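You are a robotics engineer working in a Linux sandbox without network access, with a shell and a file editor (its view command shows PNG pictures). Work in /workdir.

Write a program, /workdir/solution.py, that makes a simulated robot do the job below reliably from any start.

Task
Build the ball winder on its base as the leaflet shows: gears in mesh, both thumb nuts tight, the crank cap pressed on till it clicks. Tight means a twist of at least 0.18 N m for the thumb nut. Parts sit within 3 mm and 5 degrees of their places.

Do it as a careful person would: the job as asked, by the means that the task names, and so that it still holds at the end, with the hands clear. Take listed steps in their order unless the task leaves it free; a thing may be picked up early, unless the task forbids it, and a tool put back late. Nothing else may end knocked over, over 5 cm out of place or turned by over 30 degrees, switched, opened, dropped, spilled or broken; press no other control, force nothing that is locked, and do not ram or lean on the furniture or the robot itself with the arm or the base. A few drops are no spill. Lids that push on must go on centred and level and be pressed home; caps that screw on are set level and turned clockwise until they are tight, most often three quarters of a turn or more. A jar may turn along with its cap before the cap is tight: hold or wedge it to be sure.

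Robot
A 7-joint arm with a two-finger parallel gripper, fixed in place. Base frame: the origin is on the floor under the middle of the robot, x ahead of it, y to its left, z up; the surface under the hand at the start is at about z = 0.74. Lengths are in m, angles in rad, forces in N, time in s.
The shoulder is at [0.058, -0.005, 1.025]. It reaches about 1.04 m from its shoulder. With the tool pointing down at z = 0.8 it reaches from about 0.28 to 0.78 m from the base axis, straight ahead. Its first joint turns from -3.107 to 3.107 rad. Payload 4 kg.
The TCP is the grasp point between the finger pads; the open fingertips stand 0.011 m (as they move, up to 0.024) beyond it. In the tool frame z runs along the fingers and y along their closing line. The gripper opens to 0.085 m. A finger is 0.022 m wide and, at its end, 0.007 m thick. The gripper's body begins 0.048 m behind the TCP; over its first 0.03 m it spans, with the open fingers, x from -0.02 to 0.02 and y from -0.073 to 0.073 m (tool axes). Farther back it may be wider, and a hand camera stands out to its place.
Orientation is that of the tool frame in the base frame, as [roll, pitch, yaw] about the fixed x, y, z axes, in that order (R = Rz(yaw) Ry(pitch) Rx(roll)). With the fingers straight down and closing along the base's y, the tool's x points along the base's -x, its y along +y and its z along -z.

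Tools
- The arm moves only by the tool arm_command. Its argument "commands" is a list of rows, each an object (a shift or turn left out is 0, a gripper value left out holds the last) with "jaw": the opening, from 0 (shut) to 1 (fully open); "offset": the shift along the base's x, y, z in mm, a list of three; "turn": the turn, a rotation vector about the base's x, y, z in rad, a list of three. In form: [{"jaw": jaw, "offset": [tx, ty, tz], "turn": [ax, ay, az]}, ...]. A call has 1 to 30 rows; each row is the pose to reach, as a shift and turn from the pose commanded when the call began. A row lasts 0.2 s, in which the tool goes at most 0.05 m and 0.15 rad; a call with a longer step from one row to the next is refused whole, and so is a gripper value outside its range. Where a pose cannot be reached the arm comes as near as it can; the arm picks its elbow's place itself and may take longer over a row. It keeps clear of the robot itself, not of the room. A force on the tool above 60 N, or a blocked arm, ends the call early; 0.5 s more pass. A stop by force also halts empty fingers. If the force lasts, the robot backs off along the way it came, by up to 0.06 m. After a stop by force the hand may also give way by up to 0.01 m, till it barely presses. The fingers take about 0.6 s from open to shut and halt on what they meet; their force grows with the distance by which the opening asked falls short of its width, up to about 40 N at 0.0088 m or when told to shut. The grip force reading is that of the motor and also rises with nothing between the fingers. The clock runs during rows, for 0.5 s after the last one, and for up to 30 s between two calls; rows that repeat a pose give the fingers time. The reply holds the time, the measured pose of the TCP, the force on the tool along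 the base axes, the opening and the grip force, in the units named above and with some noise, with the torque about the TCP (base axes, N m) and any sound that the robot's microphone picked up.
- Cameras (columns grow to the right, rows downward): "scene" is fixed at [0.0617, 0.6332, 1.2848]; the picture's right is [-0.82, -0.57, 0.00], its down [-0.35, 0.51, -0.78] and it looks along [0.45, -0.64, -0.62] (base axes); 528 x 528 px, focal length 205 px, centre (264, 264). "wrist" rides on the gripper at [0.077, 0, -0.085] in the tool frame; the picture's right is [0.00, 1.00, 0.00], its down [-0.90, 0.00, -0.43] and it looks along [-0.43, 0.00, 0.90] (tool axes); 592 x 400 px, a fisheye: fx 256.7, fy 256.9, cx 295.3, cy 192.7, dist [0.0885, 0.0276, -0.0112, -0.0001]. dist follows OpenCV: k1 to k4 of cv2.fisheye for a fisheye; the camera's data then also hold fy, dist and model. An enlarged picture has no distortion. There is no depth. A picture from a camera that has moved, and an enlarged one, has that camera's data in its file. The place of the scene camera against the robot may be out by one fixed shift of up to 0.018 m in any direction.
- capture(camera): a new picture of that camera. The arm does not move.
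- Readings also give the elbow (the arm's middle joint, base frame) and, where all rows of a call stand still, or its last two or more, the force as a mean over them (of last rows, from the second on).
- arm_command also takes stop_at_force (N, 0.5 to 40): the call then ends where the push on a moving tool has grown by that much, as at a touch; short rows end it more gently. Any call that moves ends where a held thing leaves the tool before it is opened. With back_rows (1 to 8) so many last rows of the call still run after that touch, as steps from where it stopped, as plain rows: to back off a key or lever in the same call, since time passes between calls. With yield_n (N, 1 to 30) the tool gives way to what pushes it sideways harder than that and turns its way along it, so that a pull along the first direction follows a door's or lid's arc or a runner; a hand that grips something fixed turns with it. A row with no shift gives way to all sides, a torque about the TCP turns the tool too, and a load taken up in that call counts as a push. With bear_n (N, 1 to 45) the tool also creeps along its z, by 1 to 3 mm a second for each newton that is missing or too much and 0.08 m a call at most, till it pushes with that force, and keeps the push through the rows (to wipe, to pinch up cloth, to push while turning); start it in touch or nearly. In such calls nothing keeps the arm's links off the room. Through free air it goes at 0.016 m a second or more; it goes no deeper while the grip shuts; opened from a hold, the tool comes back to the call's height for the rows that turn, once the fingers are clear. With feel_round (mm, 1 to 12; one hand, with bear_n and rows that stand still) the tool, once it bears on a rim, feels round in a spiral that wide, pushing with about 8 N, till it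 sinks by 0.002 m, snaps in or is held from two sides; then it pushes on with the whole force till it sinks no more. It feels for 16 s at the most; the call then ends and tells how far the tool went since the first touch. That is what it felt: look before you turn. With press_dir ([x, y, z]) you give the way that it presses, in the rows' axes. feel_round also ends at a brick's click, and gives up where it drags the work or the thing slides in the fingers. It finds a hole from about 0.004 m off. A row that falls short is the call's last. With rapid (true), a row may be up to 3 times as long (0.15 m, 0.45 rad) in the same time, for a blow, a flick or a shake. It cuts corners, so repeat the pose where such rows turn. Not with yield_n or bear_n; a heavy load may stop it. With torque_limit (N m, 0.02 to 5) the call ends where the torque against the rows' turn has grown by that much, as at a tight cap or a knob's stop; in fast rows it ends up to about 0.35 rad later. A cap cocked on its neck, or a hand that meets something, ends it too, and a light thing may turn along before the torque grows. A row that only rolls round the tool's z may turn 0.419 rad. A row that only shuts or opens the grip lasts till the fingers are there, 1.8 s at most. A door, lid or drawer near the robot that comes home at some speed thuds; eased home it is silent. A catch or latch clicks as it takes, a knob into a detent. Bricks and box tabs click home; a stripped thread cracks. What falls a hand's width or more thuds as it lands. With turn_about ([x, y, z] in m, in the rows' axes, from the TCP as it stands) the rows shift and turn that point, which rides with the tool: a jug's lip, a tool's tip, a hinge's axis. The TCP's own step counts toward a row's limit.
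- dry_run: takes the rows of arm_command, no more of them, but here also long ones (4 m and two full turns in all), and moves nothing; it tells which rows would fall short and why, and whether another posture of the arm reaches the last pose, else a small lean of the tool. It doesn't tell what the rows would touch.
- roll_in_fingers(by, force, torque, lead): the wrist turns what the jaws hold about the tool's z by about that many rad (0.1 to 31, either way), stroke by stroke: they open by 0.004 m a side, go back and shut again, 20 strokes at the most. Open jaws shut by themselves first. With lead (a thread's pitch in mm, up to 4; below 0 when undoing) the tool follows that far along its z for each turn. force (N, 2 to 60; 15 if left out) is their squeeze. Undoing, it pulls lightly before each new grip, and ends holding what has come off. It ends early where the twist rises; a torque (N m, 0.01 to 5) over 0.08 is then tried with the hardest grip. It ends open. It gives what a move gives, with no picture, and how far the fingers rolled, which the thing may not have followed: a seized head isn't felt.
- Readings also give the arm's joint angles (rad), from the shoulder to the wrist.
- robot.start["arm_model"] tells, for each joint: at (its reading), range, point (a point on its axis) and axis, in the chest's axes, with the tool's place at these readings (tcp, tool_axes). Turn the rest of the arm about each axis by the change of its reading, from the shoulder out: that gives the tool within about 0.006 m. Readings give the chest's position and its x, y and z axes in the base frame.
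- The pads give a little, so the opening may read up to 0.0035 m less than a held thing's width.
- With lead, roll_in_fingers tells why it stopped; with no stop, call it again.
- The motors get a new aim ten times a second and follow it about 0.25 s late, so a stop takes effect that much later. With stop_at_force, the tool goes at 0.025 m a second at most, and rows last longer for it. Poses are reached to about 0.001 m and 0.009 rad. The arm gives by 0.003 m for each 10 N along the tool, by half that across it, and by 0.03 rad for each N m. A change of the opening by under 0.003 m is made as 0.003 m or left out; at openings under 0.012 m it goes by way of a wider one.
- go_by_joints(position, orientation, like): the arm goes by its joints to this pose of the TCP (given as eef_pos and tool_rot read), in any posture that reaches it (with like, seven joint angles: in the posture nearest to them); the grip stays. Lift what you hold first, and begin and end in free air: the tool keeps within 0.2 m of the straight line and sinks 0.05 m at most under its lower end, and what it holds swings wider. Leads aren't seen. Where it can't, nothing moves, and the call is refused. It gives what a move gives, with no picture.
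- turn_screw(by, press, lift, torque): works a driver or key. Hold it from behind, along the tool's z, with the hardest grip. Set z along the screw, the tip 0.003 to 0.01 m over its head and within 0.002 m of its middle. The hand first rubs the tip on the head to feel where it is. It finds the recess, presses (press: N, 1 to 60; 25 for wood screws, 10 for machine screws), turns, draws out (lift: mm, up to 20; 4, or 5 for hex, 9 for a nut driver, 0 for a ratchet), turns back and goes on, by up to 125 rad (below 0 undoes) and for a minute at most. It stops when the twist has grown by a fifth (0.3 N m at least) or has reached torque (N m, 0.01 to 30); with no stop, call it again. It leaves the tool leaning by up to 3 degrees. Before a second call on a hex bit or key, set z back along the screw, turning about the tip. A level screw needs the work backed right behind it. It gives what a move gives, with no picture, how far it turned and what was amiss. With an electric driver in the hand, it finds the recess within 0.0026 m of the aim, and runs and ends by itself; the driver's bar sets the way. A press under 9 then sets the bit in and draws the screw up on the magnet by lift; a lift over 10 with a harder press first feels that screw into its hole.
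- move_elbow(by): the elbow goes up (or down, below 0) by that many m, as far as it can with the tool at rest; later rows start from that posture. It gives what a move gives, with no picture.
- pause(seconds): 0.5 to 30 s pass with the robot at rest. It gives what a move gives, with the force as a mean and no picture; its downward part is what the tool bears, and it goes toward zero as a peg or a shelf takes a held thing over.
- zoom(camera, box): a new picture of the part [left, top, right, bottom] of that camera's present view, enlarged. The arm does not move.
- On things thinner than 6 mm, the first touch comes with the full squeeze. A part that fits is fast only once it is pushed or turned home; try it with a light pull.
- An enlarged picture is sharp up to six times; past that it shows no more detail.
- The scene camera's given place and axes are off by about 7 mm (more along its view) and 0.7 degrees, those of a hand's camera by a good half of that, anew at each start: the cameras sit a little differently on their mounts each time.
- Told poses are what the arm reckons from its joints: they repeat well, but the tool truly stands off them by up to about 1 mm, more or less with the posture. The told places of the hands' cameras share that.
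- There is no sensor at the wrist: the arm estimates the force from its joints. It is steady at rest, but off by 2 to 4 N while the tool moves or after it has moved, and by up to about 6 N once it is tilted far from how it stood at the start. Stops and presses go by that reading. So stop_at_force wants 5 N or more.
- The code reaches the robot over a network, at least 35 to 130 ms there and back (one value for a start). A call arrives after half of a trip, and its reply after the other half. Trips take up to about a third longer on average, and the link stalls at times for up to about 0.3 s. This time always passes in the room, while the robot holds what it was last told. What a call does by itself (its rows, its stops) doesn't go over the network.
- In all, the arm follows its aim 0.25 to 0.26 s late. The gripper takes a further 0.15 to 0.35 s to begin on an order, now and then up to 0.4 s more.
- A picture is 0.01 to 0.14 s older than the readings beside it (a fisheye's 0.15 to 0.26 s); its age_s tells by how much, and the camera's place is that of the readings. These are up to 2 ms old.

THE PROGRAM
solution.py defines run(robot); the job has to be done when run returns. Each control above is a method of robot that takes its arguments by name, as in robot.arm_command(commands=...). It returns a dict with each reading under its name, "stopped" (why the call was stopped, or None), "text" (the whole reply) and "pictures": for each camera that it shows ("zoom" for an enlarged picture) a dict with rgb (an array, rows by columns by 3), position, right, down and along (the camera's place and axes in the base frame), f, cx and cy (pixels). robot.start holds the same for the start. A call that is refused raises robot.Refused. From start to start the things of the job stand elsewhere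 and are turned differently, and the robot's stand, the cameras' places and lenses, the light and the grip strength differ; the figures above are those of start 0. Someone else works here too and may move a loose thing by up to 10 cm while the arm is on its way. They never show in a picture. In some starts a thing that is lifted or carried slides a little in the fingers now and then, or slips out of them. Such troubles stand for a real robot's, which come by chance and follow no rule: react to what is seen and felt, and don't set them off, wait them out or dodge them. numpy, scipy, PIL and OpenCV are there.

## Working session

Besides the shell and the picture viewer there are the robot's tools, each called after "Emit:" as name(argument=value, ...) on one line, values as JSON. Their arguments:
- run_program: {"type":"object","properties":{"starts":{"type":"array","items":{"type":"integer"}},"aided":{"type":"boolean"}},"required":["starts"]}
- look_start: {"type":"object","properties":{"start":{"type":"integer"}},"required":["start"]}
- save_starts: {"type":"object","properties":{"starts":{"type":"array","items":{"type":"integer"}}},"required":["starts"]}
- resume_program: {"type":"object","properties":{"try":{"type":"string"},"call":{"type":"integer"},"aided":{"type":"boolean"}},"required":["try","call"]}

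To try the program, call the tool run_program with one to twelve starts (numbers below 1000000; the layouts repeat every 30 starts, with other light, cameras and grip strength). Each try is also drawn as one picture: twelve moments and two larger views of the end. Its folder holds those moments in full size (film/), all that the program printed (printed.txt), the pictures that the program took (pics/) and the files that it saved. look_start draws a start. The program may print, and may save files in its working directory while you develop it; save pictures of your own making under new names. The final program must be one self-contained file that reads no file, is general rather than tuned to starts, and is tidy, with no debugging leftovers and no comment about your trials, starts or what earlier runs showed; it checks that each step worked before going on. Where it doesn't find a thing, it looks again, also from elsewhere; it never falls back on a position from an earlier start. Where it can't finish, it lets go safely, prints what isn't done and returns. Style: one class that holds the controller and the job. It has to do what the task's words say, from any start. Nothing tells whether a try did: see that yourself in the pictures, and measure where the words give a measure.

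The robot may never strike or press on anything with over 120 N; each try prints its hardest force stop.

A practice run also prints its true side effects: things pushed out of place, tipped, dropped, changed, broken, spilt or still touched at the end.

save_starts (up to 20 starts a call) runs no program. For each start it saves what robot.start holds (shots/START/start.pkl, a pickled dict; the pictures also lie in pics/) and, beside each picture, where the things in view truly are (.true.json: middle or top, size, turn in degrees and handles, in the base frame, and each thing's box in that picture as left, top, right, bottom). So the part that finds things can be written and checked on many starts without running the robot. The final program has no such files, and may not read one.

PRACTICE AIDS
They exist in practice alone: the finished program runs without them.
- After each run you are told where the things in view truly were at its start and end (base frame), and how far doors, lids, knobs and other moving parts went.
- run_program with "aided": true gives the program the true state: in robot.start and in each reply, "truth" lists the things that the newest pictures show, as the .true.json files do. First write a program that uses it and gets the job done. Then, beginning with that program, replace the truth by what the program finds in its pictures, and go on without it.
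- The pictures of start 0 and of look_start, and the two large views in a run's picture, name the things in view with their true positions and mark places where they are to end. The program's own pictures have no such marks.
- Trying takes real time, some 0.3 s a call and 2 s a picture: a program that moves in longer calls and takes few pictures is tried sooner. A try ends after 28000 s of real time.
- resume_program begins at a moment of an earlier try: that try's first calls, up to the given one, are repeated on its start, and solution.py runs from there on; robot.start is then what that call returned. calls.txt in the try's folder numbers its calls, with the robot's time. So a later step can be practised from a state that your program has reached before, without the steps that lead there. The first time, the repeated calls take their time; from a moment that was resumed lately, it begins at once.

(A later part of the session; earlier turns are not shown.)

```bash
cd /workdir; cat src/b_vision.py
```

```text
# ---------------------------------------------------------------- pictures

def make_view(picture, mount, opening):
    """A picture of the hand's camera, with the pose of the tool and of the camera on its true mount."""
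    told = pose(1000 * np.asarray(picture["position"]))
    told[:3, :3] = Rotation.from_matrix(np.column_stack([picture[k] for k in ("right", "down", "along")])).as_matrix()
    tool = told @ inv(TOLD_MOUNT)
    rgb = picture["rgb"].astype(np.float32)
    return Record(rgb=rgb, tone=cv2.GaussianBlur(np.log(rgb + 25), (0, 0), 0.9), tool=tool, camera=tool @ mount,
                  opening=opening, lens=lens_of(picture), size=rgb.shape[1::-1], edge_maps=None, finger_margin=0.8 if mount is not TOLD_MOUNT else 5)


def lens_of(picture):
    return Record(focal=np.array([picture["f"], picture.get("fy", picture["f"])]),
                  centre=np.array([picture["cx"], picture["cy"]]), bend=picture.get("dist"))


def bent(lens, angle):
    return angle * np.polyval([*lens.bend[::-1], 1], angle * angle)


def to_pixels(lens, q):
    """Pixels of points given in the camera's frame."""
    if lens.bend is None:
        return q[..., :2] / np.maximum(q[..., 2:], 1e-3) * lens.focal + lens.centre
    r = np.hypot(q[..., 0], q[..., 1]) + 1e-9
    angle = np.minimum(np.arctan2(r, q[..., 2]), 1.45)
    return q[..., :2] * (bent(lens, angle) / r)[..., None] * lens.focal + lens.centre


def project(view, points):
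    return to_pixels(view.lens, apply(inv(view.camera), points))


def on_level(view, pixel, z):
    """The point at height z that a pixel shows, or None above the horizon."""
    d = (np.asarray(pixel) - view.lens.centre) / view.lens.focal
    ray = np.array([*d, 1.0])
    if view.lens.bend is not None:
        angles = np.linspace(0, 1.45, 300)
        angle = np.interp(norm(d), bent(view.lens, angles), angles)
        ray = np.array([*(d / (norm(d) + 1e-9) * np.sin(angle)), np.cos(angle)])
    ray, eye = view.camera[:3, :3] @ ray, view.camera[:3, 3]
    return eye + ray * (z - eye[2]) / ray[2] if ray[2] < -0.25 * norm(ray) else None


def in_frame(view, pixels, margin=4):
    return ((pixels > margin) & (pixels < np.array(view.size) - margin)).all(axis=-1)


def grown(mask, by):
    return cv2.dilate(mask.astype(np.uint8), cv2.getStructuringElement(cv2.MORPH_ELLIPSE, (2 * by + 1,) * 2)) > 0


def stencil(view, hulls, T):
    """The pixels that convex pieces at the pose T cover."""
    mask = np.zeros(view.size[::-1], np.uint8)
    for hull in hulls:
        pixels = np.clip(project(view, apply(T, hull)), -2000, 2000)
        cv2.fillConvexPoly(mask, cv2.convexHull(np.round(8 * pixels).astype(np.int32)), 1, shift=3)
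    return mask > 0


def cover_of(view, solids, T):
    return stencil(view, [skin([s], 15.0) for s in solids], T)


# ---------------------------------------------------------------- finding things by colour and outline

def sort_colours(view):
    """Masks of the kit's colours, judged against the table nearby; 'open' is what can be judged."""
    log = np.log(cv2.GaussianBlur(view.rgb, (0, 0), 0.6) + 8)
    red, blue, light = log[..., 0] - log[..., 1], log[..., 2] - log[..., 1], log[..., 1]
    free = ~grown(cover_of(view, finger_solids(view.opening) + PALM, view.tool), 6)
    if view.lens.bend is not None:
        v, u = np.indices(light.shape)
        free &= np.hypot(u - view.lens.centre[0], v - view.lens.centre[1]) < 315
    greenness = -(red + blue)
    lit = free & (light > 3.8)
    greenish = lit & (greenness > 0.75 * np.percentile(greenness[lit], 90)) & (red < 0)
    if not greenish.any():
        greenish = lit
    table = lit & (np.hypot(red - np.median(red[greenish]), blue - np.median(blue[greenish])) < 0.08)

    def against_table(x):
        sums = cv2.resize(np.dstack([x * table, table]).astype(np.float32), None, fx=1 / 8, fy=1 / 8, interpolation=cv2.INTER_AREA)
        sums = cv2.GaussianBlur(sums, (0, 0), 4) + 0.002 * sums.mean(axis=(0, 1)) + 1e-9
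        return x - cv2.resize(sums[..., 0] / sums[..., 1], view.size)

    red, blue, light = against_table(red), against_table(blue), against_table(light)
    table = free & (np.hypot(red, blue) < 0.09)
    solid = cv2.morphologyEx(table.astype(np.uint8), cv2.MORPH_OPEN, np.ones((7, 7), np.uint8))
    count, labels, stats, _ = cv2.connectedComponentsWithStats(solid)
    areas = stats[1:, cv2.CC_STAT_AREA]
    top = np.zeros_like(solid)
    if count > 1:
        wide = np.isin(labels, 1 + np.flatnonzero(areas > 0.05 * areas.max()))
        cv2.fillConvexPoly(top, cv2.convexHull(cv2.findNonZero(wide.astype(np.uint8))), 1)
    slate = (red > 0.02) & (red < 0.25) & (blue > 0.07) & (blue > red - 0.01) & (blue < 0.4)
    cream = (red > 0.09) & (red < 0.3) & (blue > -0.12) & (blue < 0.17) & (light > -0.6) & ~slate
    return {"free": free, "open": free & (top > 0), "table": table, "dark": (red < 0.45) & (blue < 0.32) & (light < -0.62),
            "slate": slate, "cream": cream, "warm": (red > 0.3) & (blue < 0.3),
            "grey": slate & (light > -0.85), "white": cream & (blue > -0.06) & (light > -0.12),
            "black": (red < 0.3) & (blue < 0.32) & ((red > 0.07) & (blue > 0.05) & (light < -0.2)
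                                                   | (red > -0.05) & (blue > 0.03) & (light < -0.6)),
            "red": (red > 0.3) & (blue > -0.3 - 0.1 * red) & ((red > 0.5) | (light > -0.1)),
            "yellow": (red > 0.14) & (red < 0.7) & (blue < -0.24),
            "blue": (red < -0.08) & (blue > 0.28),
            "green": (red < -0.2) & (blue < 0.02)}


def match_outline(view, colours, kind, T, reach):
    """Slides a part's outline over its colour, up to reach pixels. Gives a score up to 1 and the pose."""
    form = SHAPES[kind]
    inner = stencil(view, form.painted, T)
    if inner.sum() < 12:
        return -1.0, T
    band = int(np.clip(np.sqrt(inner.sum()) / 8, 2, 6))
    x, y, w, h = cv2.boundingRect(inner.astype(np.uint8))
    pad = band + 1 + reach

    def cut(mask, margin):
        return np.pad(mask, pad)[y + pad - margin:y + h + pad + margin, x + pad - margin:x + w + pad + margin]

    inner = cut(inner, band + 1)
    outer = grown(inner, band + 1) & ~grown(inner, 1)

    def share(mask, area):
        window = cut(mask & colours["open"], pad).astype(np.float32)
        return cv2.matchTemplate(window, area.astype(np.float32), cv2.TM_CCORR) / area.sum()

    colour = colours[form.colour]
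    seen_in, seen_out = share(colours["open"], inner), share(colours["open"], outer)
    score = share(colour, inner) / (seen_in + 0.02) - share(colour, outer) / (seen_out + 0.02)
    score *= np.minimum(1, 0.45 + 0.7 * seen_in) * np.minimum(1, 0.4 + 1.2 * share(colours["table"], outer) / (seen_out + 0.02))
    row, column = np.unravel_index(score.argmax(), score.shape)
    middle = apply(T, form.middle)
    found = on_level(view, project(view, middle) + (column - reach, row - reach), middle[2])
    return (-1.0, T) if found is None else (float(score.max()), nudged(T, found - middle))


def find_outlines(view, colours, kind, stances, turns):
    """All places where a part may be, in any of the stances (poses at the origin) and turns: (score, pose)."""
    form = SHAPES[kind]
    mask = (colours[form.colour] & colours["open"]).astype(np.uint8)
    mask = cv2.morphologyEx(mask, cv2.MORPH_OPEN, np.ones((3, 3), np.uint8))
    _, _, stats, centres = cv2.connectedComponentsWithStats(cv2.morphologyEx(mask, cv2.MORPH_CLOSE, np.ones((3, 3), np.uint8)))
    step, found = 2 * PI / turns, []
    for (_, _, w, h, area), centre in zip(stats[1:], centres[1:]):
        options = []
        for stance in stances:
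            middle = on_level(view, centre, apply(stance, form.middle)[2])
            if middle is None or area < 10:
                continue
            poses = [nudged(stance, turn=(0, 0, k * step)) for k in range(turns)]
            poses = [nudged(T, middle - apply(T, form.middle)) for T in poses]
            expected = stencil(view, form.painted, poses[0]).sum()
            if 0.25 * expected < area < 4 * expected:
                reach = 3 + max(w, h) // 3
                options += [match_outline(view, colours, kind, T, reach) for T in poses]
        if options:
            score, T = max(options, key=lambda o: o[0])
            for fine in (step / 2, step / 4, step / 8) if turns > 1 else (0,):
                middle = apply(T, form.middle)
                poses = [nudged(T, turn=(0, 0, a)) for a in {-fine, 0, fine}]
                score, T = max((match_outline(view, colours, kind, nudged(P, middle - apply(P, form.middle)), 4)
                                for P in poses), key=lambda o: o[0])
            found.append((score, T))
    return sorted(found, key=lambda o: -o[0])


def find_parts(view, colours, known, kinds):
    """The standing parts that a view shows outside the known things, and the pixels that show bare table."""
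    colours = dict(colours, open=colours["open"].copy())
    for thing in known:
        colours["open"] &= ~grown(stencil(view, SHAPES[thing.kind].hulls, thing.pose), 2)
    bare, found = colours["open"] & colours["table"], []
    for group in (["plate"], ["cone"], ["large", "crank"], ["middle", "nut"], ["small"], ["guide"], ["spacer", "cap"]):
        options = []
        for kind in set(group) & set(kinds):
            stance = pose((0, 0, TABLE + (REST_HEIGHT if kind == "plate" else 0)))
            turns = 36 if kind == "plate" else 16 if kind == "crank" else 1
            options += [(score, kind, T) for score, T in find_outlines(view, colours, kind, [stance], turns)]
        taken = np.zeros_like(bare)
        for score, kind, T in sorted(options, key=lambda o: -o[0]):
            cover = stencil(view, SHAPES[kind].hulls, T)
            if score > 0.35 and (cover & taken).sum() < 0.4 * cover.sum():
                found.append(loose_part(kind, T, score))
                taken |= grown(cover | (kind == "plate") & stencil(view, SHAPES["rest"].hulls, T @ pose((0, 0, -REST_HEIGHT))), 2)
        colours["open"] &= ~taken
    return found, bare


# ---------------------------------------------------------------- fitting a part's edges

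def blockers_near(T, things):
    """What may hide a part at T, as (solids, pose, margin)."""
    return [(SHAPES[t.kind].solids, t.pose, -0.3) for t in things if SHAPES[t.kind].solids and norm((t.pose - T)[:2, 3]) < 160]


def visible_edges(view, form, T, blockers):
    """A part's edges that the view shows past the fingers and the blockers, in the part's frame."""
    eye = view.camera[:3, 3]
    edges = np.vstack(form.edges(apply(inv(T), eye)))
    edges = edges[in_frame(view, project(view, apply(T, edges[:, :3])))]
    for solids, B, margin in [(form.opaque, T, -0.25), (finger_solids(view.opening) + PALM, view.tool, view.finger_margin)] + blockers:
        edges = edges[~hidden(solids, apply(inv(B) @ T, edges[:, :3]), apply(inv(B), eye), margin)]
    return edges


def pixels_and_normals(view, T, edges):
    pixels = project(view, apply(T, edges[:, :3]))
    along = project(view, apply(T, edges[:, :3] + 0.1 * edges[:, 3:])) - pixels
    return pixels, along[:, ::-1] * (1, -1) / (norm(along, axis=1, keepdims=True) + 1e-9)


def contrast_across(view, pixels, normals, reach):
    """The contrast along each normal, every half pixel out to reach."""
    offsets = np.arange(-reach - 1, reach + 1.25, 0.5)
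    profile = 0
    for side in (-1.5, 0, 1.5):
        places = (pixels + side * normals[:, ::-1] * (1, -1))[:, None] + normals[:, None] * offsets[:, None]
        profile = profile + cv2.remap(view.tone, places.astype(np.float32), None, cv2.INTER_LINEAR,
                                      borderMode=cv2.BORDER_REPLICATE)
    return offsets[2:-2], norm(profile[:, 4:] - profile[:, :-4], axis=2) / 6


def pair_edges(view, T, edges, reach):
    """For each edge point the picture's edge nearby: its pixel, its normal and a weight (0 for none)."""
    pixels, normals = pixels_and_normals(view, T, edges)
    offsets, contrast = contrast_across(view, pixels, normals, reach)
    before, here, after = contrast[:, :-2], contrast[:, 1:-1], contrast[:, 2:]
    merit = ((here >= before) & (here > after) & (here > 0.012)) * np.sqrt(here) * np.exp(-(offsets[1:-1] / reach) ** 2)
    best = (np.arange(len(edges)), merit.argmax(axis=1))
    a, b, c = before[best], here[best], after[best]
    shift = offsets[1:-1][best[1]] + 0.25 * np.clip((a - c) / np.minimum(a - 2 * b + c, -1e-9), -1, 1)
    return pixels + normals * shift[:, None], normals, (merit[best] > 0) * np.minimum(b / 0.05, 1)


def solve(misfit, x, sigma, weights, scale):
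    """One robust Gauss-Newton step on x, which a prior of width sigma draws to zero."""
    at_x = misfit(x)
    slopes = np.column_stack([(misfit(x + 0.01 * s) - at_x) / 0.01 for s in np.diag(sigma)])
    step = np.zeros(len(x))
    for k in range(8):
        w = 0.25 * weights / (1 + ((at_x + slopes @ step) / (scale * (3 if k < 2 else 1))) ** 2) ** 2
        step = -np.linalg.solve(slopes.T @ (slopes * w[:, None]) + np.eye(len(x)), slopes.T @ (w * at_x) + x / sigma)
    return x + step * sigma


def edge_maps(view):
    """For each of twelve directions, how much the picture looks like an edge across it."""
    if view.edge_maps is None:
        du, dv = (cv2.Sobel(view.tone, cv2.CV_32F, *order, scale=0.125) for order in ((1, 0), (0, 1)))
        uu, uv, vv = (du * du).sum(axis=2), (du * dv).sum(axis=2), (dv * dv).sum(axis=2)
        maps = []
        for c, s in ((np.float32(np.cos(a)), np.float32(np.sin(a))) for a in np.arange(12) * PI / 12):
            contrast = np.sqrt(np.maximum(c * c * uu + 2 * c * s * uv + s * s * vv, 0))
            merit = contrast / (contrast + 0.03)
            maps.append(merit - 0.5 * cv2.blur(merit, (11, 11)))
        view.edge_maps = np.array(maps)
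    return view.edge_maps


def search_edges(view, form, poses, shifts, blockers):
    """The pose, out of poses and shifts of them, whose edges meet most contrast. Gives (score, pose)."""
    best = (-1.0, poses[0])
    far = (shifts ** 2).sum(axis=1)
    for T in poses:
        edges = visible_edges(view, form, T, blockers)
        if len(edges) < 20:
            continue
        points = apply(T, edges[:, :3])
        pixels, normals = pixels_and_normals(view, T, edges)
        slopes = np.array([project(view, points + axis) - pixels for axis in np.eye(3)])
        u, v = (np.clip(pixels[:, k] + 0.5 + shifts @ slopes[..., k], 0, view.size[k] - 1).astype(int) for k in (0, 1))
        directions = np.round(np.arctan2(normals[:, 1], normals[:, 0]) * 12 / PI).astype(int) % 12
        scores = edge_maps(view)[directions, v, u].sum(axis=1) / (len(edges) + 10) - 0.04 * far / (far.max() + 1e-9)
        if scores.max() > best[0]:
            best = (float(scores.max()), nudged(T, shifts[scores.argmax()]))
    return best


def locate(view, form, poses, shifts, sigma, blockers, axes=np.eye(3)):
    """Searches and then fits a part's edges. Gives (share of edges met, pose)."""
    _, T = search_edges(view, form, poses, shifts, blockers)
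    sigma = np.multiply(sigma, [1, 1, 1, 1, 1, form.period is not None])
    share, T = fit_edges([view], form, T, sigma, blockers, axes)
    if form.teeth and form.period == PI / 2:
        by_teeth = [T @ upright((0, 0, 0), 2 * PI * k / form.teeth) for k in range(form.teeth // 4)]
        share, T = fit_edges([view], form, search_edges(view, form, by_teeth, np.zeros((1, 3)), blockers)[1], sigma, blockers, axes)
    return share, T


def grid(step, *spans):
    """Shifts on a grid; each span is a vector out to which it goes both ways."""
    lines = [np.linspace(-1, 1, 2 * int(np.ceil(norm(s) / step)) + 1) for s in spans]
    return np.stack(np.meshgrid(*lines), axis=-1).reshape(-1, len(spans)) @ np.array(spans, float)


def misses(pairs, places):
    """How far across them the edge points of some pairs fall from the pictures' edges; places: the part in each camera's frame."""
    return np.concatenate([((to_pixels(view.lens, apply(T, edges[:, :3])) - targets) * normals).sum(axis=1)
                           for (view, edges, targets, normals, _), T in zip(pairs, places)])


def fit_edges(views, form, T, sigma, blockers, axes=np.eye(3), reaches=(4, 3, 2, 2)):
    """Refines a pose; sigma bounds its shift and turn along axes. Gives (share of edges met, pose)."""
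    sigma, x = np.maximum(sigma, 1e-5), np.zeros(6)

    def placed(x):
        return nudged(T, axes @ x[:3], axes @ x[3:])

    def misfit(x):
        return misses(pairs, [inv(pair[0].camera) @ placed(x) for pair in pairs])

    for reach in reaches:
        seen = [(view, visible_edges(view, form, placed(x), blockers)) for view in views]
        pairs = [(view, edges, *pair_edges(view, placed(x), edges, reach)) for view, edges in seen if len(edges) >= 20]
        if not pairs:
            return 0.0, T
        weights = np.concatenate([pair[-1] for pair in pairs])
        x = solve(misfit, x, sigma, weights, 0.35 * reach)
    return float(np.mean((abs(misfit(x)) < 1) & (weights > 0))), placed(x)


def fit_mount(views, bases):
    """The camera's true mount and the base's pose, from views with the base's pose as each shows it."""
    middle = np.array([*np.mean([T[:2, 3] for T in bases], axis=0), TABLE + BASE_HEIGHT])
    heading = np.angle(sum(np.exp(1j * yaw_of(T)) for T in bases))
    x, sigma = np.zeros(10), np.array([5, 5, 5, 0.01, 0.01, 0.01, 10, 10, 0.5, 0.05])

    def unpack(x):
        return nudged(TOLD_MOUNT, x[:3], x[3:6]), upright(middle + x[6:9], heading + x[9])

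    for number, reach in enumerate((2, 2, 6, 4, 3, 2, 2)):
        pairs = []
        for view, base in zip(views, bases):
            if number > 1:
                view.camera, base = view.tool @ unpack(x)[0], unpack(x)[1]
            edges = visible_edges(view, SHAPES["base"], base, [])
            pairs.append((view, edges, *pair_edges(view, base, edges, reach)))

        def misfit(x):
            mount, base = unpack(x)
            return misses(pairs, [inv(view.tool @ mount) @ base for view in views])

        weights = np.concatenate([pair[-1] for pair in pairs])
        x = solve(misfit, x, sigma, weights, 20 if number == 0 else 0.35 * reach)
    return (float(np.mean((abs(misfit(x)) < 1) & (weights > 0))), *unpack(x))


# ---------------------------------------------------------------- parts that lie anyhow

def clues(view, colours, kind, known):
    """How much each pixel speaks for a stray part of this kind, from -1 to 1; the known things may hide or mimic it."""
    colour = SHAPES[kind].colour
    own = colours[{"plate": "slate", "cone": "cream", "crank": "warm"}.get(kind, colour)]
    mimics = {"crank": ("red", "yellow")}.get(kind, (colour,))
    covers = [stencil(view, SHAPES[thing.kind].hulls, thing.pose) for thing in known]
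    if colour == "black":
        own = own & (colours["dark"] | ~grown(np.any(covers, axis=0), 3))
    weights = np.where(own, 1, -1).astype(np.float32)
    for thing, cover in zip(known, covers):
        form, near = SHAPES[thing.kind], grown(cover, 3)
        if thing.kind != "base":
            weights[near & ~own] = -0.3
        if thing.kind == "plate" and kind == "cone":
            weights[~grown(~cover, 3) & own] = 1
        if form.colour in mimics or form.colour == "any":
            weights[near & (own | (form.colour == "any"))] = 0
        elif thing.kind == "crank" and colour == "yellow":
            weights[grown(stencil(view, form.hulls[len(form.painted):], thing.pose), 3) & own] = 0
    return weights * colours["free"]


def find_strays(view, colours, kind, known):
    """Entries for the patches of a kind's colour that no known thing accounts for."""
    form, found = SHAPES[kind], []
    mask = ((clues(view, colours, kind, known) > 0) & colours["open"]).astype(np.uint8)
    _, _, stats, centres = cv2.connectedComponentsWithStats(cv2.morphologyEx(mask, cv2.MORPH_OPEN, np.ones((3, 3), np.uint8)))
    for area, centre in zip(stats[1:, cv2.CC_STAT_AREA], centres[1:]):
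        point = on_level(view, centre, TABLE + 25)
        if point is not None and area > 20:
            T = pose((*(point - form.middle)[:2], TABLE))
            ratio = area / (stencil(view, form.painted, T).sum() + 1)
            if 0.15 < ratio < 3:
                found.append(loose_part(kind, T, 0.25 + 0.3 * min(ratio, 1 / ratio)))
    return found


def carve(views, maps, point, reach):
    """The lump of space near a point that the maps of clues agree on, as points; None if there is none."""
    step = reach / 24
    cells = np.stack(np.meshgrid(*[np.arange(-24, 25) * step] * 2, np.arange(2, 110, step)), axis=-1) + (*point[:2], TABLE)
    votes = sum(ndimage.map_coordinates(m, np.moveaxis(project(v, cells), -1, 0)[::-1], order=0) for v, m in zip(views, maps))
    votes = ndimage.minimum_filter(votes, 2)
    for least in (2.3, 1.5, 0.9):
        labels, count = ndimage.label(votes > least)
        lumps = [cells[labels == k + 1] for k in np.argsort(-np.bincount(labels.ravel())[1:])[:3]]
        if count and len(lumps[0]) > 15:
            return max(lumps, key=lambda lump: len(lump) / (1 + (norm((lump.mean(axis=0) - point)[:2]) / 30) ** 2))
    return None


def window_on(view, weights, lump, radius):
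    """A small copy of a map of clues round a lump, as a view of its own; only the clues on the lump count."""
    middle, size = lump.mean(axis=0), 128
    scale = size * norm(middle - view.camera[:3, 3]) / (view.lens.focal[0] * (3 * radius + 16))
    offset = size / 2 - scale * project(view, middle)
    weights = cv2.warpAffine(cv2.GaussianBlur(weights, (0, 0), 0.4 / scale), np.column_stack([scale * np.eye(2), offset]), (size, size))
    lens = Record(focal=scale * view.lens.focal, centre=scale * view.lens.centre + offset, bend=view.lens.bend)
    window = Record(camera=view.camera, lens=lens, size=(size, size))
    window.weights = np.where(grown(stencil(window, [lump], pose()), 12), weights, np.minimum(weights, 0))
    return window


POSE_STEPS = np.vstack([sign * np.diag([4, 4, 4, 0.2, 0.2, 0.2]) for sign in (1, -1)])


def stepped(T, middle, step):
    """T shifted, and turned about its middle."""
    return nudged(T @ pose(middle), step[:3], step[3:]) @ pose(-middle)


def climb(merit, T, middle):
    """Moves a pose in ever smaller steps while its merit grows. Gives (merit, pose)."""
    best = merit(T)
    for size in (1, 0.5, 0.25, 0.12):
        for _ in range(5):
            before = best
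            for step in size * POSE_STEPS:
                trial = stepped(T, middle, step)
                best, T = max((best, T), (merit(trial) - 1e-4, trial), key=lambda f: f[0])
            if best < before + 0.003:
                break
    return best, T


def fit_anyhow(views, kind, point, known):
    """The pose of a part near a point, however it lies, from its outline and edges in several views. Gives (score, pose)."""
    form = SHAPES[kind]
    maps = [clues(view, sort_colours(view), kind, known) for view in views]
    lump = carve(views, maps, point, 45 + form.radius)
    if lump is None:
        return 0.0, pose(point)
    middle, windows = lump.mean(axis=0), [window_on(view, m, lump, form.radius) for view, m in zip(views, maps)]
    area = sum(np.maximum(window.weights, 0).sum() for window in windows)
    near = [(SHAPES[t.kind].solids, t.pose, -0.3) for t in known if SHAPES[t.kind].solids
            and gap_to(SHAPES[t.kind].solids, apply(inv(t.pose), middle)) < form.radius + 25]
    probes, hulls = form.skin[::len(form.skin) // 150 + 1], form.hulls if kind == "crank" else form.painted
    anchors = [np.vstack(hulls).mean(axis=0)] + [(0, 0, z) for z in (0, 40, 75) if kind == "cone"]

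    def outline(T, free=0.5):
        """How well the outline fits; a part that stands free leans only as it can rest."""
        covers = [stencil(window, hulls, T) for window in windows]
        odd = min(25, *(abs(lean_of(T) / DEG - lean) for lean in [0, 180] + LEANS[kind][1]))
        return sum(w.weights[c].sum() for w, c in zip(windows, covers)) / max(area, 0.4 * np.sum(covers), 1) - 0.008 * free * odd

    def merit(T):
        room = min([9] + [gap_to(solids, apply(inv(B) @ T, probes)).min() for solids, B, _ in near])
        gap = min(room, apply(T, form.skin)[:, 2].min() - TABLE)
        return outline(T, np.interp(room, (2, 6), (0.2, 1))) - 0.025 * max(abs(gap) - 0.7, 0)

    def refined(T):
        for reaches in ((9, 6, 4), (4, 3, 2)):
            share, T = fit_edges(views, form, T, np.array([3, 3, 3, 0.1, 0.1, 0.1]), near, reaches=reaches)
        say('  fit', round(merit(T), 2), round(share, 2), apply(T, (0, 0, form.height / 2)), round(lean_of(T) / DEG), round(np.arctan2(T[1, 2], T[0, 2]) / DEG))
        return 0.5 * (merit(T) + share), T

    starts, picked = [], []
    for k in range(90):
        lean, spins = np.arccos(1 - k / 44.5), 12 if form.period == 2 * PI else 1
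        if lean < MOST_LEAN.get(kind, 181) * DEG:
            starts += [pose(middle, lean * np.array([np.cos(2.4 * k), np.sin(2.4 * k), 0])) @ upright((0, 0, 0), spin * PI / 6)
                       @ inv(pose(anchor)) for spin in range(spins) for anchor in anchors]
    for T in sorted(starts, key=outline, reverse=True):
        if len(picked) < 10 and all(T[:3, 2] @ P[:3, 2] < 0.8 or form.period == 2 * PI and T[:3, 0] @ P[:3, 0] < 0.8 for P in picked):
            picked.append(T)
    climbed = sorted((climb(merit, T, form.middle) for T in picked), key=lambda f: -f[0])
    best = max((refined(T) for value, T in climbed if value > climbed[0][0] - 0.2), key=lambda f: f[0])
    return max([best] + [refined(stepped(best[1], form.middle, step)) for step in 0.7 * POSE_STEPS if best[0] > 0.3], key=lambda f: f[0])
```

```bash
cd /workdir; sed -n 1,360p src/c_job.py
```

```text
# ---------------------------------------------------------------- the job

class WinderBuilder:
    def __init__(self, robot):
        self.robot = robot
        self.reading = robot.start
        self.lens = lens_of(robot.start["pictures"]["wrist"])
        self.mount = TOLD_MOUNT
        self.aim = make_view(robot.start["pictures"]["wrist"], self.mount, FULL_OPENING).tool
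        self.base = None
        self.fixed, self.loose, self.mistakes, self.taken_from = [], [], [], []
        self.mounted, self.fumbled = {}, set()
        self.load = None
        self.clicked = False

    # ------------------------------------------------------------ moving

    def read(self, reading):
        """Takes in the reply to a move; notices a click, and a load that has gone."""
        self.reading = reading
        self.clicked |= any(row.startswith("heard") and ("snap" in row or "click" in row) for row in reading["text"].splitlines())
        if self.load is not None and ("left the tool" in str(reading["stopped"]) or self.opening() < max(self.load.width - 4, 1)):
            kind, self.load, self.aim = self.load.kind, None, self.measured()
            raise RuntimeError(f"the {kind} has slipped out of the fingers")

    def measured(self):
        turn = Rotation.from_euler("xyz", self.reading["tool_rot"]).as_rotvec()
        return pose(1000 * np.asarray(self.reading["eef_pos"]), turn)

    def opening(self):
        return 1000 * self.reading["gripper_width"]

    def follow(self, path, opening=None, step=40.0, settle=2, **options):
        """Moves the tool through the poses of path. Tells whether it got to the end."""
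        poses = [T for A, B in zip([self.aim] + path, path) for T in between(A, B, step)] + path[-1:] * settle
        while poses:
            count = 30 if max(norm(turn_between(self.aim, T)) for T in poses[:30]) < 2.9 else 20
            part, poses = poses[:count], poses[count:]
            jaw = {} if opening is None else {"jaw": float(np.clip(opening / FULL_OPENING, 0, 1))}
            rows = [{"offset": (T[:3, 3] - self.aim[:3, 3]).tolist(), "turn": turn_between(self.aim, T).tolist(), **jaw}
                    for T in part]
            self.read(self.robot.arm_command(commands=rows, **options))
            self.aim, got = part[-1], self.measured()
            if self.reading["stopped"] or norm(got[:3, 3] - self.aim[:3, 3]) > 12:
                self.aim = got
                return False
        return True

    def polar(self):
        """The tool's polar figures, with the roll counted the way the last joint is wound."""
        figures, joint = to_polar(self.aim), self.reading["joint angles"][-1]
        if abs(figures[3]) > ROLL_LIMIT:
            figures[3] = joint + wrap(figures[3] - joint)
        return figures

    def go(self, path, opening=None, **options):
        """Follows a path through free air."""
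        if not self.follow(path, opening, **options):
            raise RuntimeError(f"the arm stopped on its way: {self.reading['stopped']}")

    def untangle(self):
        """Brings the arm back to its plain posture, high over open table, if the shoulder or the wrist has flipped."""
        joints, (_, bearing, _, roll, _, _) = self.reading["joint angles"], to_polar(self.aim)
        if abs(wrap(joints[0] - bearing)) > PI / 2 or abs(wrap(joints[4])) > PI / 2:
            self.rise(max(TABLE + 260 - self.aim[2, 3], 0))
            self.follow(swing(to_polar(self.aim), np.array([470, bearing, TABLE + 260, roll, 0, 0])))
            like = [float(bearing), 0.5, 0.0, 1.5, 0.0, 1.1, float(np.clip(to_polar(self.aim)[3], -2.8, 2.8))]
            self.read(self.robot.go_by_joints(position=self.reading["eef_pos"], orientation=self.reading["tool_rot"], like=like))
            say('joints', joints, self.reading["joint angles"])
            self.aim = self.measured()

    def raise_elbow(self):
        """Brings the elbow up if the upper arm has rolled, which keeps the joints off their ends."""
        if abs(self.reading["joint angles"][2]) > 0.25:
            self.read(self.robot.move_elbow(by=0.2))
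            self.aim = self.measured()

    def set_jaws(self, opening):
        self.follow([self.aim], opening)

    def shift(self, by, turn=0.0, **options):
        return self.follow([nudged(self.aim, by, (0, 0, turn))], **options)

    def gaps(self, T, opening, things):
        """How far the hand at T stays from the table and from each thing nearby."""
        solids, frame = hand_solids(opening), inv(T)
        clouds = [apply(frame @ thing.pose, SHAPES[thing.kind].skin) for thing in things]
        clouds = [p[(p[:, 2] < 35) & (abs(p[:, 0]) < np.where(p[:, 2] > -48, 30, 120)) & (abs(p[:, 1]) < 90)] for p in clouds]
        return np.array([lowest_point(solids, T) - TABLE] + [gap_to(solids, p).min() for p in clouds if len(p)])

    def travel(self, target, opening=None):
        """Goes to the target, or as low over it as is safe, across everything on the table. A load is carried low and gently."""
        points, floor, step = skin(hand_solids(max(self.opening(), opening or 0)), 10.0), TABLE + CLEAR_HEIGHT, 30.0
        if self.load is not None:
            points, floor, step = np.vstack([points, apply(self.load.hold, SHAPES[self.load.kind].skin)]), TABLE, 20.0
        a, b, clear = self.polar(), to_polar(target), skyline(self.fixed + self.loose)
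        routes = []
        for inner in (900, 560, 480, 400):
            corners = [np.array([min(f[0], limit), f[1], floor, *f[3:]]) for f, limit in ((a, 999), (a, inner), (b, inner), (b, 999))]
            route = np.array(corners[:1] + [f for g, h in zip(corners, corners[1:]) if norm(h - g) > 1e-3 for f in stages(g, h, step)])
            for figures, _ in product(route, range(2)):
                placed = apply(within_reach(from_polar(*figures)), points)
                figures[2] += max((np.maximum(clear(placed), TABLE + CARRY_HEIGHT) - placed[:, 2]).max(), 0)
            routes.append(route)
            if route[:, 2].max() < max(route[[0, -1], 2].max(), TABLE + 210) + 1:
                break
        route = min(routes, key=lambda r: r[:, 2].max() + 2 * len(r))
        route[0, 2], route[-1, 2] = max(route[0, 2], a[2]), max(route[-1, 2], b[2])
        apart = np.maximum(abs(np.subtract.outer(range(len(route)), range(len(route)))) - 1, 0)
        heights = (route[:, 2] - step * apart).max(axis=1)
        end, route[:, 2] = route[-1].copy(), heights
        up = swing(a, route[0], step) if route[0, 2] > a[2] + 1 else []
        down = swing(route[-1], end, step) if route[-1, 2] > end[2] + 1 else []
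        self.go(up + [within_reach(from_polar(*figures)) for figures in route] + down, opening, step=1.5 * step)

    def glide(self, target, **options):
        self.go([within_reach(T) for T in between(self.aim, target, 25)], **options)

    def rise(self, by):
        self.glide(nudged(self.aim, by * UP))

    # ------------------------------------------------------------ looking

    def view_of(self, picture):
        view = make_view(picture, self.mount, self.opening())
        self.aim = nudged(self.aim, 0.5 * (view.tool - self.aim)[:3, 3], 0.5 * turn_between(self.aim, view.tool))
        return view

    def capture(self):
        return self.view_of(self.robot.capture(camera="wrist")["pictures"]["wrist"])

    def zoom(self, points, least=100):
        """An enlarged picture of the points."""
        pixels = to_pixels(self.lens, apply(inv(self.aim @ self.mount), points))
        low, high = np.clip([pixels.min(axis=0), pixels.max(axis=0)], 0, (592, 400))
        half = int(np.clip((high - low).max() / 2 + 10, least / 2, 190))
        u, v = np.clip((low + high) / 2, half, (592 - half, 400 - half)).astype(int).tolist()
        return self.view_of(self.robot.zoom(camera="wrist", box=[u - half, v - half, u + half, v + half])["pictures"]["zoom"])

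    def zoom_on(self, kind, T):
        return self.zoom(apply(T, SHAPES[kind].skin))

    def zoom_under(self, kind, T):
        """An enlarged picture of a part and of what lies under it."""
        points = apply(T, SHAPES[kind].skin)
        return self.zoom(np.vstack([points, points - 45 * UP]), 200)

    def look_down(self, radius, bearing):
        """A picture from high above; further out, the hand is higher and leans outward."""
        height, tilt = np.interp(radius, (420, 660), (225, 255)), np.interp(radius, (420, 660), (8, 20))
        self.untangle()
        self.go(swing(self.polar(), np.array([radius, bearing, TABLE + height, 0, tilt * DEG, 0])), FULL_OPENING)
        self.raise_elbow()
        return self.capture()

    def hover(self, point, aside=0.0):
        """Brings the camera over a point, or aside of it."""
        radius, bearing = to_polar(pose(point))[:2]
        tilt = np.interp(radius, (600, 900), (0, 35)) * DEG
        self.travel(from_polar(max(radius - 130 * np.tan(tilt), 330), bearing + aside / radius, TABLE, 0, tilt), FULL_OPENING)

    def calibrate(self, guess):
        """Measures the base from several sides, which also tells how the camera sits on the hand."""
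        views, bases = [], []
        for x, height, roll in ((0, 220, 0), (90, 135, 45), (-90, 135, 135), (0, 220, 145), (90, 135, -135), (-90, 135, -45)):
            radius, bearing = to_polar(guess @ pose((x, 0, 0)))[:2]
            self.go(swing(self.polar(), np.array([radius, bearing, TABLE + height, roll * DEG, 0, 0])))
            view = self.zoom_on("base", guess)
            turns = np.arange(-2, 2.1) if bases else np.add.outer((0, 180), np.arange(-5, 5.1)).ravel()
            share, T = locate(view, SHAPES["base"], turned(guess, turns * DEG), grid(1.2, (24, 0, 0), (0, 24, 0)),
                              [3, 3, 5, 0.01, 0.01, 0.02], [])
            share, T = locate(view, SHAPES["base"], [nudged(T, z * UP) for z in range(-9, 10, 3)], grid(0.6, (4, 0, 0), (0, 4, 0)),
                              [3, 3, 5, 0.01, 0.01, 0.02], [])
            say('base', round(share, 2), T[:3, 3])
            if not bases:
                if share < 0.5:
                    return False
                guess = upright((*T[:2, 3], TABLE + BASE_HEIGHT), yaw_of(T))
            views.append(view)
            bases.append(T)
        share, self.mount, self.base = fit_mount(views, bases)
        say('mount', share, self.mount[:3, 3] - TOLD_MOUNT[:3, 3], 1000 * turn_between(TOLD_MOUNT, self.mount), self.base[:3, 3], yaw_of(self.base))
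        self.rise(120)
        return share > 0.6

    def find_base(self):
        stance = [pose((0, 0, TABLE + BASE_HEIGHT))]
        for bearing in (0, -45, 45, -90, 90, -20, 20):
            view = self.look_down(500, bearing * DEG)
            for score, guess in find_outlines(view, sort_colours(view), "base", stance, 36)[:1]:
                if score > 0.7 and self.calibrate(guess):
                    self.fixed.append(Record(kind="base", pose=self.base))
                    return
        raise RuntimeError("the base was not found")

    def find_leaflet(self):
        """The leaflet stands behind the base; the hand has to keep clear of it."""
        guess = self.base @ pose((0, 190, -BASE_HEIGHT))
        for radius in (660, 600, 540):
            view = self.look_down(radius, to_polar(self.base)[1])
            score, T = search_edges(view, SHAPES["leaflet"], turned(guess, np.arange(-10, 10.1) * DEG), grid(2.5, (90, 0, 0), (0, 70, 0)), [])
            if score > 0.4:
                self.fixed.append(Record(kind="leaflet", pose=T))
                self.note(view)
                return

    def survey(self, variant=0):
        """Looks over the whole table from two arcs; each variant from other places."""
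        middle = to_polar(self.base)[1] + (0, 14, -14)[variant % 3] * DEG
        near, far = ((410, 660), (470, 700), (380, 600))[variant % 3]
        self.rise(max(TABLE + 200 - self.aim[2, 3], 0))
        for radius, offset in ((far, 0), (far, 33), (near, 36), (near, 0), (near, -36), (far, -33))[0 if self.mounted or variant else 1:]:
            self.note(self.look_down(radius, middle + offset * DEG))
        say('map', [(t.kind, t.pose[:2, 3].round().tolist(), round(t.score, 2)) for t in self.loose])

    def note(self, view):
        """Brings the list of loose parts up to date with what a view shows."""
        wanted = [kind for kind, pin, _ in STEPS if (kind, pin) not in self.mounted]
        colours = sort_colours(view)
        found, bare = find_parts(view, colours, self.fixed, wanted)
        found += find_strays(view, colours, wanted[0], self.fixed + [t for t in self.loose + found if t.sure or t.score > 0.6])
        for thing in found:
            thing.score *= 0.4 ** sum(kind in alike(thing.kind) and norm(p - thing.pose[:2, 3]) < 25 for kind, p in self.mistakes)
        found = [t for t in found if t.score > 0.15 and to_polar(t.pose)[0] > 250]
        kept = []
        for old in self.loose:
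            cover = stencil(view, SHAPES[old.kind].painted, old.pose)
            if cover.sum() < 12 or bare[cover].mean() < 0.75:
                old.score *= 0.99
                kept.append(old)
        self.loose = []
        for thing in sorted(kept + found, key=lambda t: -t.score - t.sure):
            room = sum(map(wanted.count, alike(thing.kind))) - sum(t.kind in alike(thing.kind) for t in self.loose)
            if room > 0 and not any(overlap(thing, other) for other in self.loose):
                self.loose.append(thing)

    def examine(self, thing):
        """Measures a standing part from close by, which also tells a spacer from the cap. Tells whether it fits."""
        view = self.zoom_on(thing.kind, thing.pose)
        blockers = blockers_near(thing.pose, [t for t in self.fixed + self.loose if t is not thing])
        fits = []
        for kind in alike(thing.kind):
            poses = turned(thing.pose, np.multiply(TURNS_TO_TRY.get(kind, [0]), DEG))
            fits.append((*locate(view, SHAPES[kind], poses, grid(0.4, (12, 0, 0), (0, 12, 0)), [2, 2, 0, 0, 0, 0.1], blockers), kind))
        share, T, kind = max(fits, key=lambda f: f[0])
        say('examine', kind, [round(f[0], 2) for f in fits], T[:3, 3], round(yaw_of(T) / DEG, 1), 'moved', (T - thing.pose)[:2, 3])
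        if share < GOOD_SHARE[kind] - 0.15 * thing.measured:
            return False
        thing.kind, thing.pose, thing.sure = kind, T, True
        return True

    def measure(self, thing):
        """Measures a part that may lie anyhow, from three sides. Tells whether it is there."""
        point, views = apply(thing.pose, SHAPES[thing.kind].middle), []
        for aside in (140, -140, 0):
            self.hover(point, aside)
            views.append(self.zoom(point + (SHAPES[thing.kind].radius + 25) * np.vstack([np.eye(3), -np.eye(3)]), 200))
        known = [t for t in self.fixed + self.loose if t is not thing]
        say('measure', thing.kind, point)
        score, T, kind = max(((*fit_anyhow(views, kind, point, known), kind) for kind in alike(thing.kind)), key=lambda f: f[0])
        say('measured', kind, round(score, 2), T[:3, 3], round(lean_of(T) / DEG), round(yaw_of(T) / DEG))
        if score < 0.4:
            self.mistakes.append((thing.kind, thing.pose[:2, 3]))
            self.forget(thing)
            return False
        thing.kind, thing.pose, thing.sure, thing.measured = kind, T, True, True
        for level in (TABLE, TABLE + REST_HEIGHT) if kind == "plate" else (TABLE,):
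            if lean_of(T) < (3 if kind == "plate" else 15) * DEG and abs(T[2, 3] - level) < 3:
                thing.pose = upright((*apply(T, SHAPES[kind].middle * UP)[:2], level), yaw_of(T))
                self.examine(thing)
        return True

    def forget(self, thing):
        self.loose = [t for t in self.loose if t is not thing]

    # ------------------------------------------------------------ planning grips

    def goals(self, kind, pin, height):
        """The poses in which a part may sit in its place, the leaflet's own first."""
        x, y = PINS[pin][:2] if pin else (0, 0)
        seat = self.base @ pose((x, y, height))
        if kind == "plate":
            return [seat]
        if kind == "guide":
            return turned(seat, (PI / 2, -PI / 2))
        if kind == "large":
            return turned(seat, np.arange(4) * PI / 2)
        if kind == "crank":
            square = wrap(yaw_of(self.mounted["large", "large"].pose) - yaw_of(seat), PI / 2)
            return turned(seat, [square - PI / 2])
        if kind in AXLES:
            driver = AXLES[AXLES.index(kind) - 1]
            phase = wrap((yaw_of(self.mounted[driver, driver].pose) - yaw_of(seat) - PI) * SHAPES[driver].teeth)
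            return turned(seat, (PI - phase + 2 * PI * np.arange(SHAPES[kind].teeth)) / SHAPES[kind].teeth)
        return turned(seat, np.arange(24) * PI / 12)

    def crowding(self, T, opening, things):
        """A cost that grows as the hand comes near things on its way down to T; infinite where it would touch."""
        if not reachable(T):
            return np.inf
        gaps = self.gaps(T, opening, things)
        if gaps.min() < 1.1 or any(self.gaps(within_reach(backed(T, by)), opening, things).min() < 1.5 for by in (20, 45, 80)):
            return np.inf
        return (np.maximum(9 - gaps, 0) ** 2).sum() + 2 * to_polar(T)[3] ** 2

    def best_goal(self, grip, width, goals, things):
        things = [t for t in things if norm((t.pose - goals[0])[:2, 3]) < 150 + SHAPES[t.kind].radius]
        costs = [self.crowding(goal @ grip, width + 10, things) for goal in goals]
        return min(costs), goals[int(np.argmin(costs))]

    def grips(self, thing, holds, stances):
        """The ways to take a part as it lies that the arm can reach: (awkwardness, the tool's pose in the part's frame, width)."""
        for hold in holds:
            headings = [heading for heading in hold.headings if abs((thing.pose @ grip_pose(hold, heading))[2, 1]) < 0.85]
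            for heading, (tilt, cant, aside) in product(headings, stances):
                grip = grip_pose(hold, heading, tilt * DEG, cant * DEG, aside)
                T, span = thing.pose @ grip, hold.width * np.array([np.cos(cant * DEG), abs(np.sin(cant * DEG))])
                if T[2, 2] < -0.5 and abs(T[2, 1]) < 0.6 and reachable(T):
                    roll, lean, slant = abs(to_polar(T)[3:])
                    cost = (lean * (0.5 + roll) + 3 * slant) / DEG + 3 * abs(aside) + abs(hold.point[0]) + 2 * abs(cant)
                    cost += 40 * (thing.kind == "crank" and heading == 0)
                    for depth in hold.depths:
                        deeper = grip @ pose((0, 0, depth + max(span[1] / 2 - 2.5, 0)))
                        if lowest_point(finger_solids(hold.width)[::5], thing.pose @ deeper) > TABLE + 0.7:
                            yield cost + 6 * (hold.depths[0] - depth), deeper, span[0] + span[1] / 8

    def best_grip(self, thing, options, goals=None):
        """The grip that has most room at the part, and at one of the goals if there are any; None if there is none."""
        others, best = [t for t in self.fixed + self.loose if t is not thing], None

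        def passes(T, opening):
            return gap_to(hand_solids(opening), apply(inv(T) @ thing.pose, SHAPES[thing.kind].skin)).min() > 0.8

        for awkwardness, grip, width in sorted(options, key=lambda o: o[0]):
            if best is not None and awkwardness > min(best.cost, best.awkwardness + 30):
                break
            T = thing.pose @ grip
            for spare in (12, 6) if passes(T, width + 4) else ():
                cost = awkwardness + 3 * (12 - spare) + self.crowding(T, width + spare, others)
                if cost < (np.inf if best is None else best.cost) and all(passes(backed(T, by), width + spare) for by in (0, 15, 35)):
                    cost += self.best_goal(grip, width, goals, others)[0] if goals else 0
                    if cost < (np.inf if best is None else best.cost):
                        best = Record(cost=cost, awkwardness=awkwardness, grip=grip, width=width, opening=width + spare, direct=bool(goals))
        return best

    def plan_grip(self, thing, goals):
        """A grip with which a part can go straight to its place; else one to fetch it nearer or stand it up; else None."""
        kind, plate = thing.kind, thing.kind == "plate"
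        if stands(thing.pose) or plate or on_pin(thing, goals[0]) and kind in ("nut", "cap"):
            plan = self.best_grip(thing, self.grips(thing, HOLDS[kind] if plate else HOLDS[kind][:1], MOUNTING.get(kind, STRAIGHT)), goals)
            if plan:
                return plan
        options = self.grips(thing, HOLDS[kind], FETCHING_PLATE if plate else FETCHING)
        rests = ((cost, grip, width, rest_for(kind, grip)) for cost, grip, width in options)
        return self.best_grip(thing, [(cost + 4 * rest[0] / DEG, grip, width) for cost, grip, width, rest in rests if rest])

    # ------------------------------------------------------------ taking and putting
```

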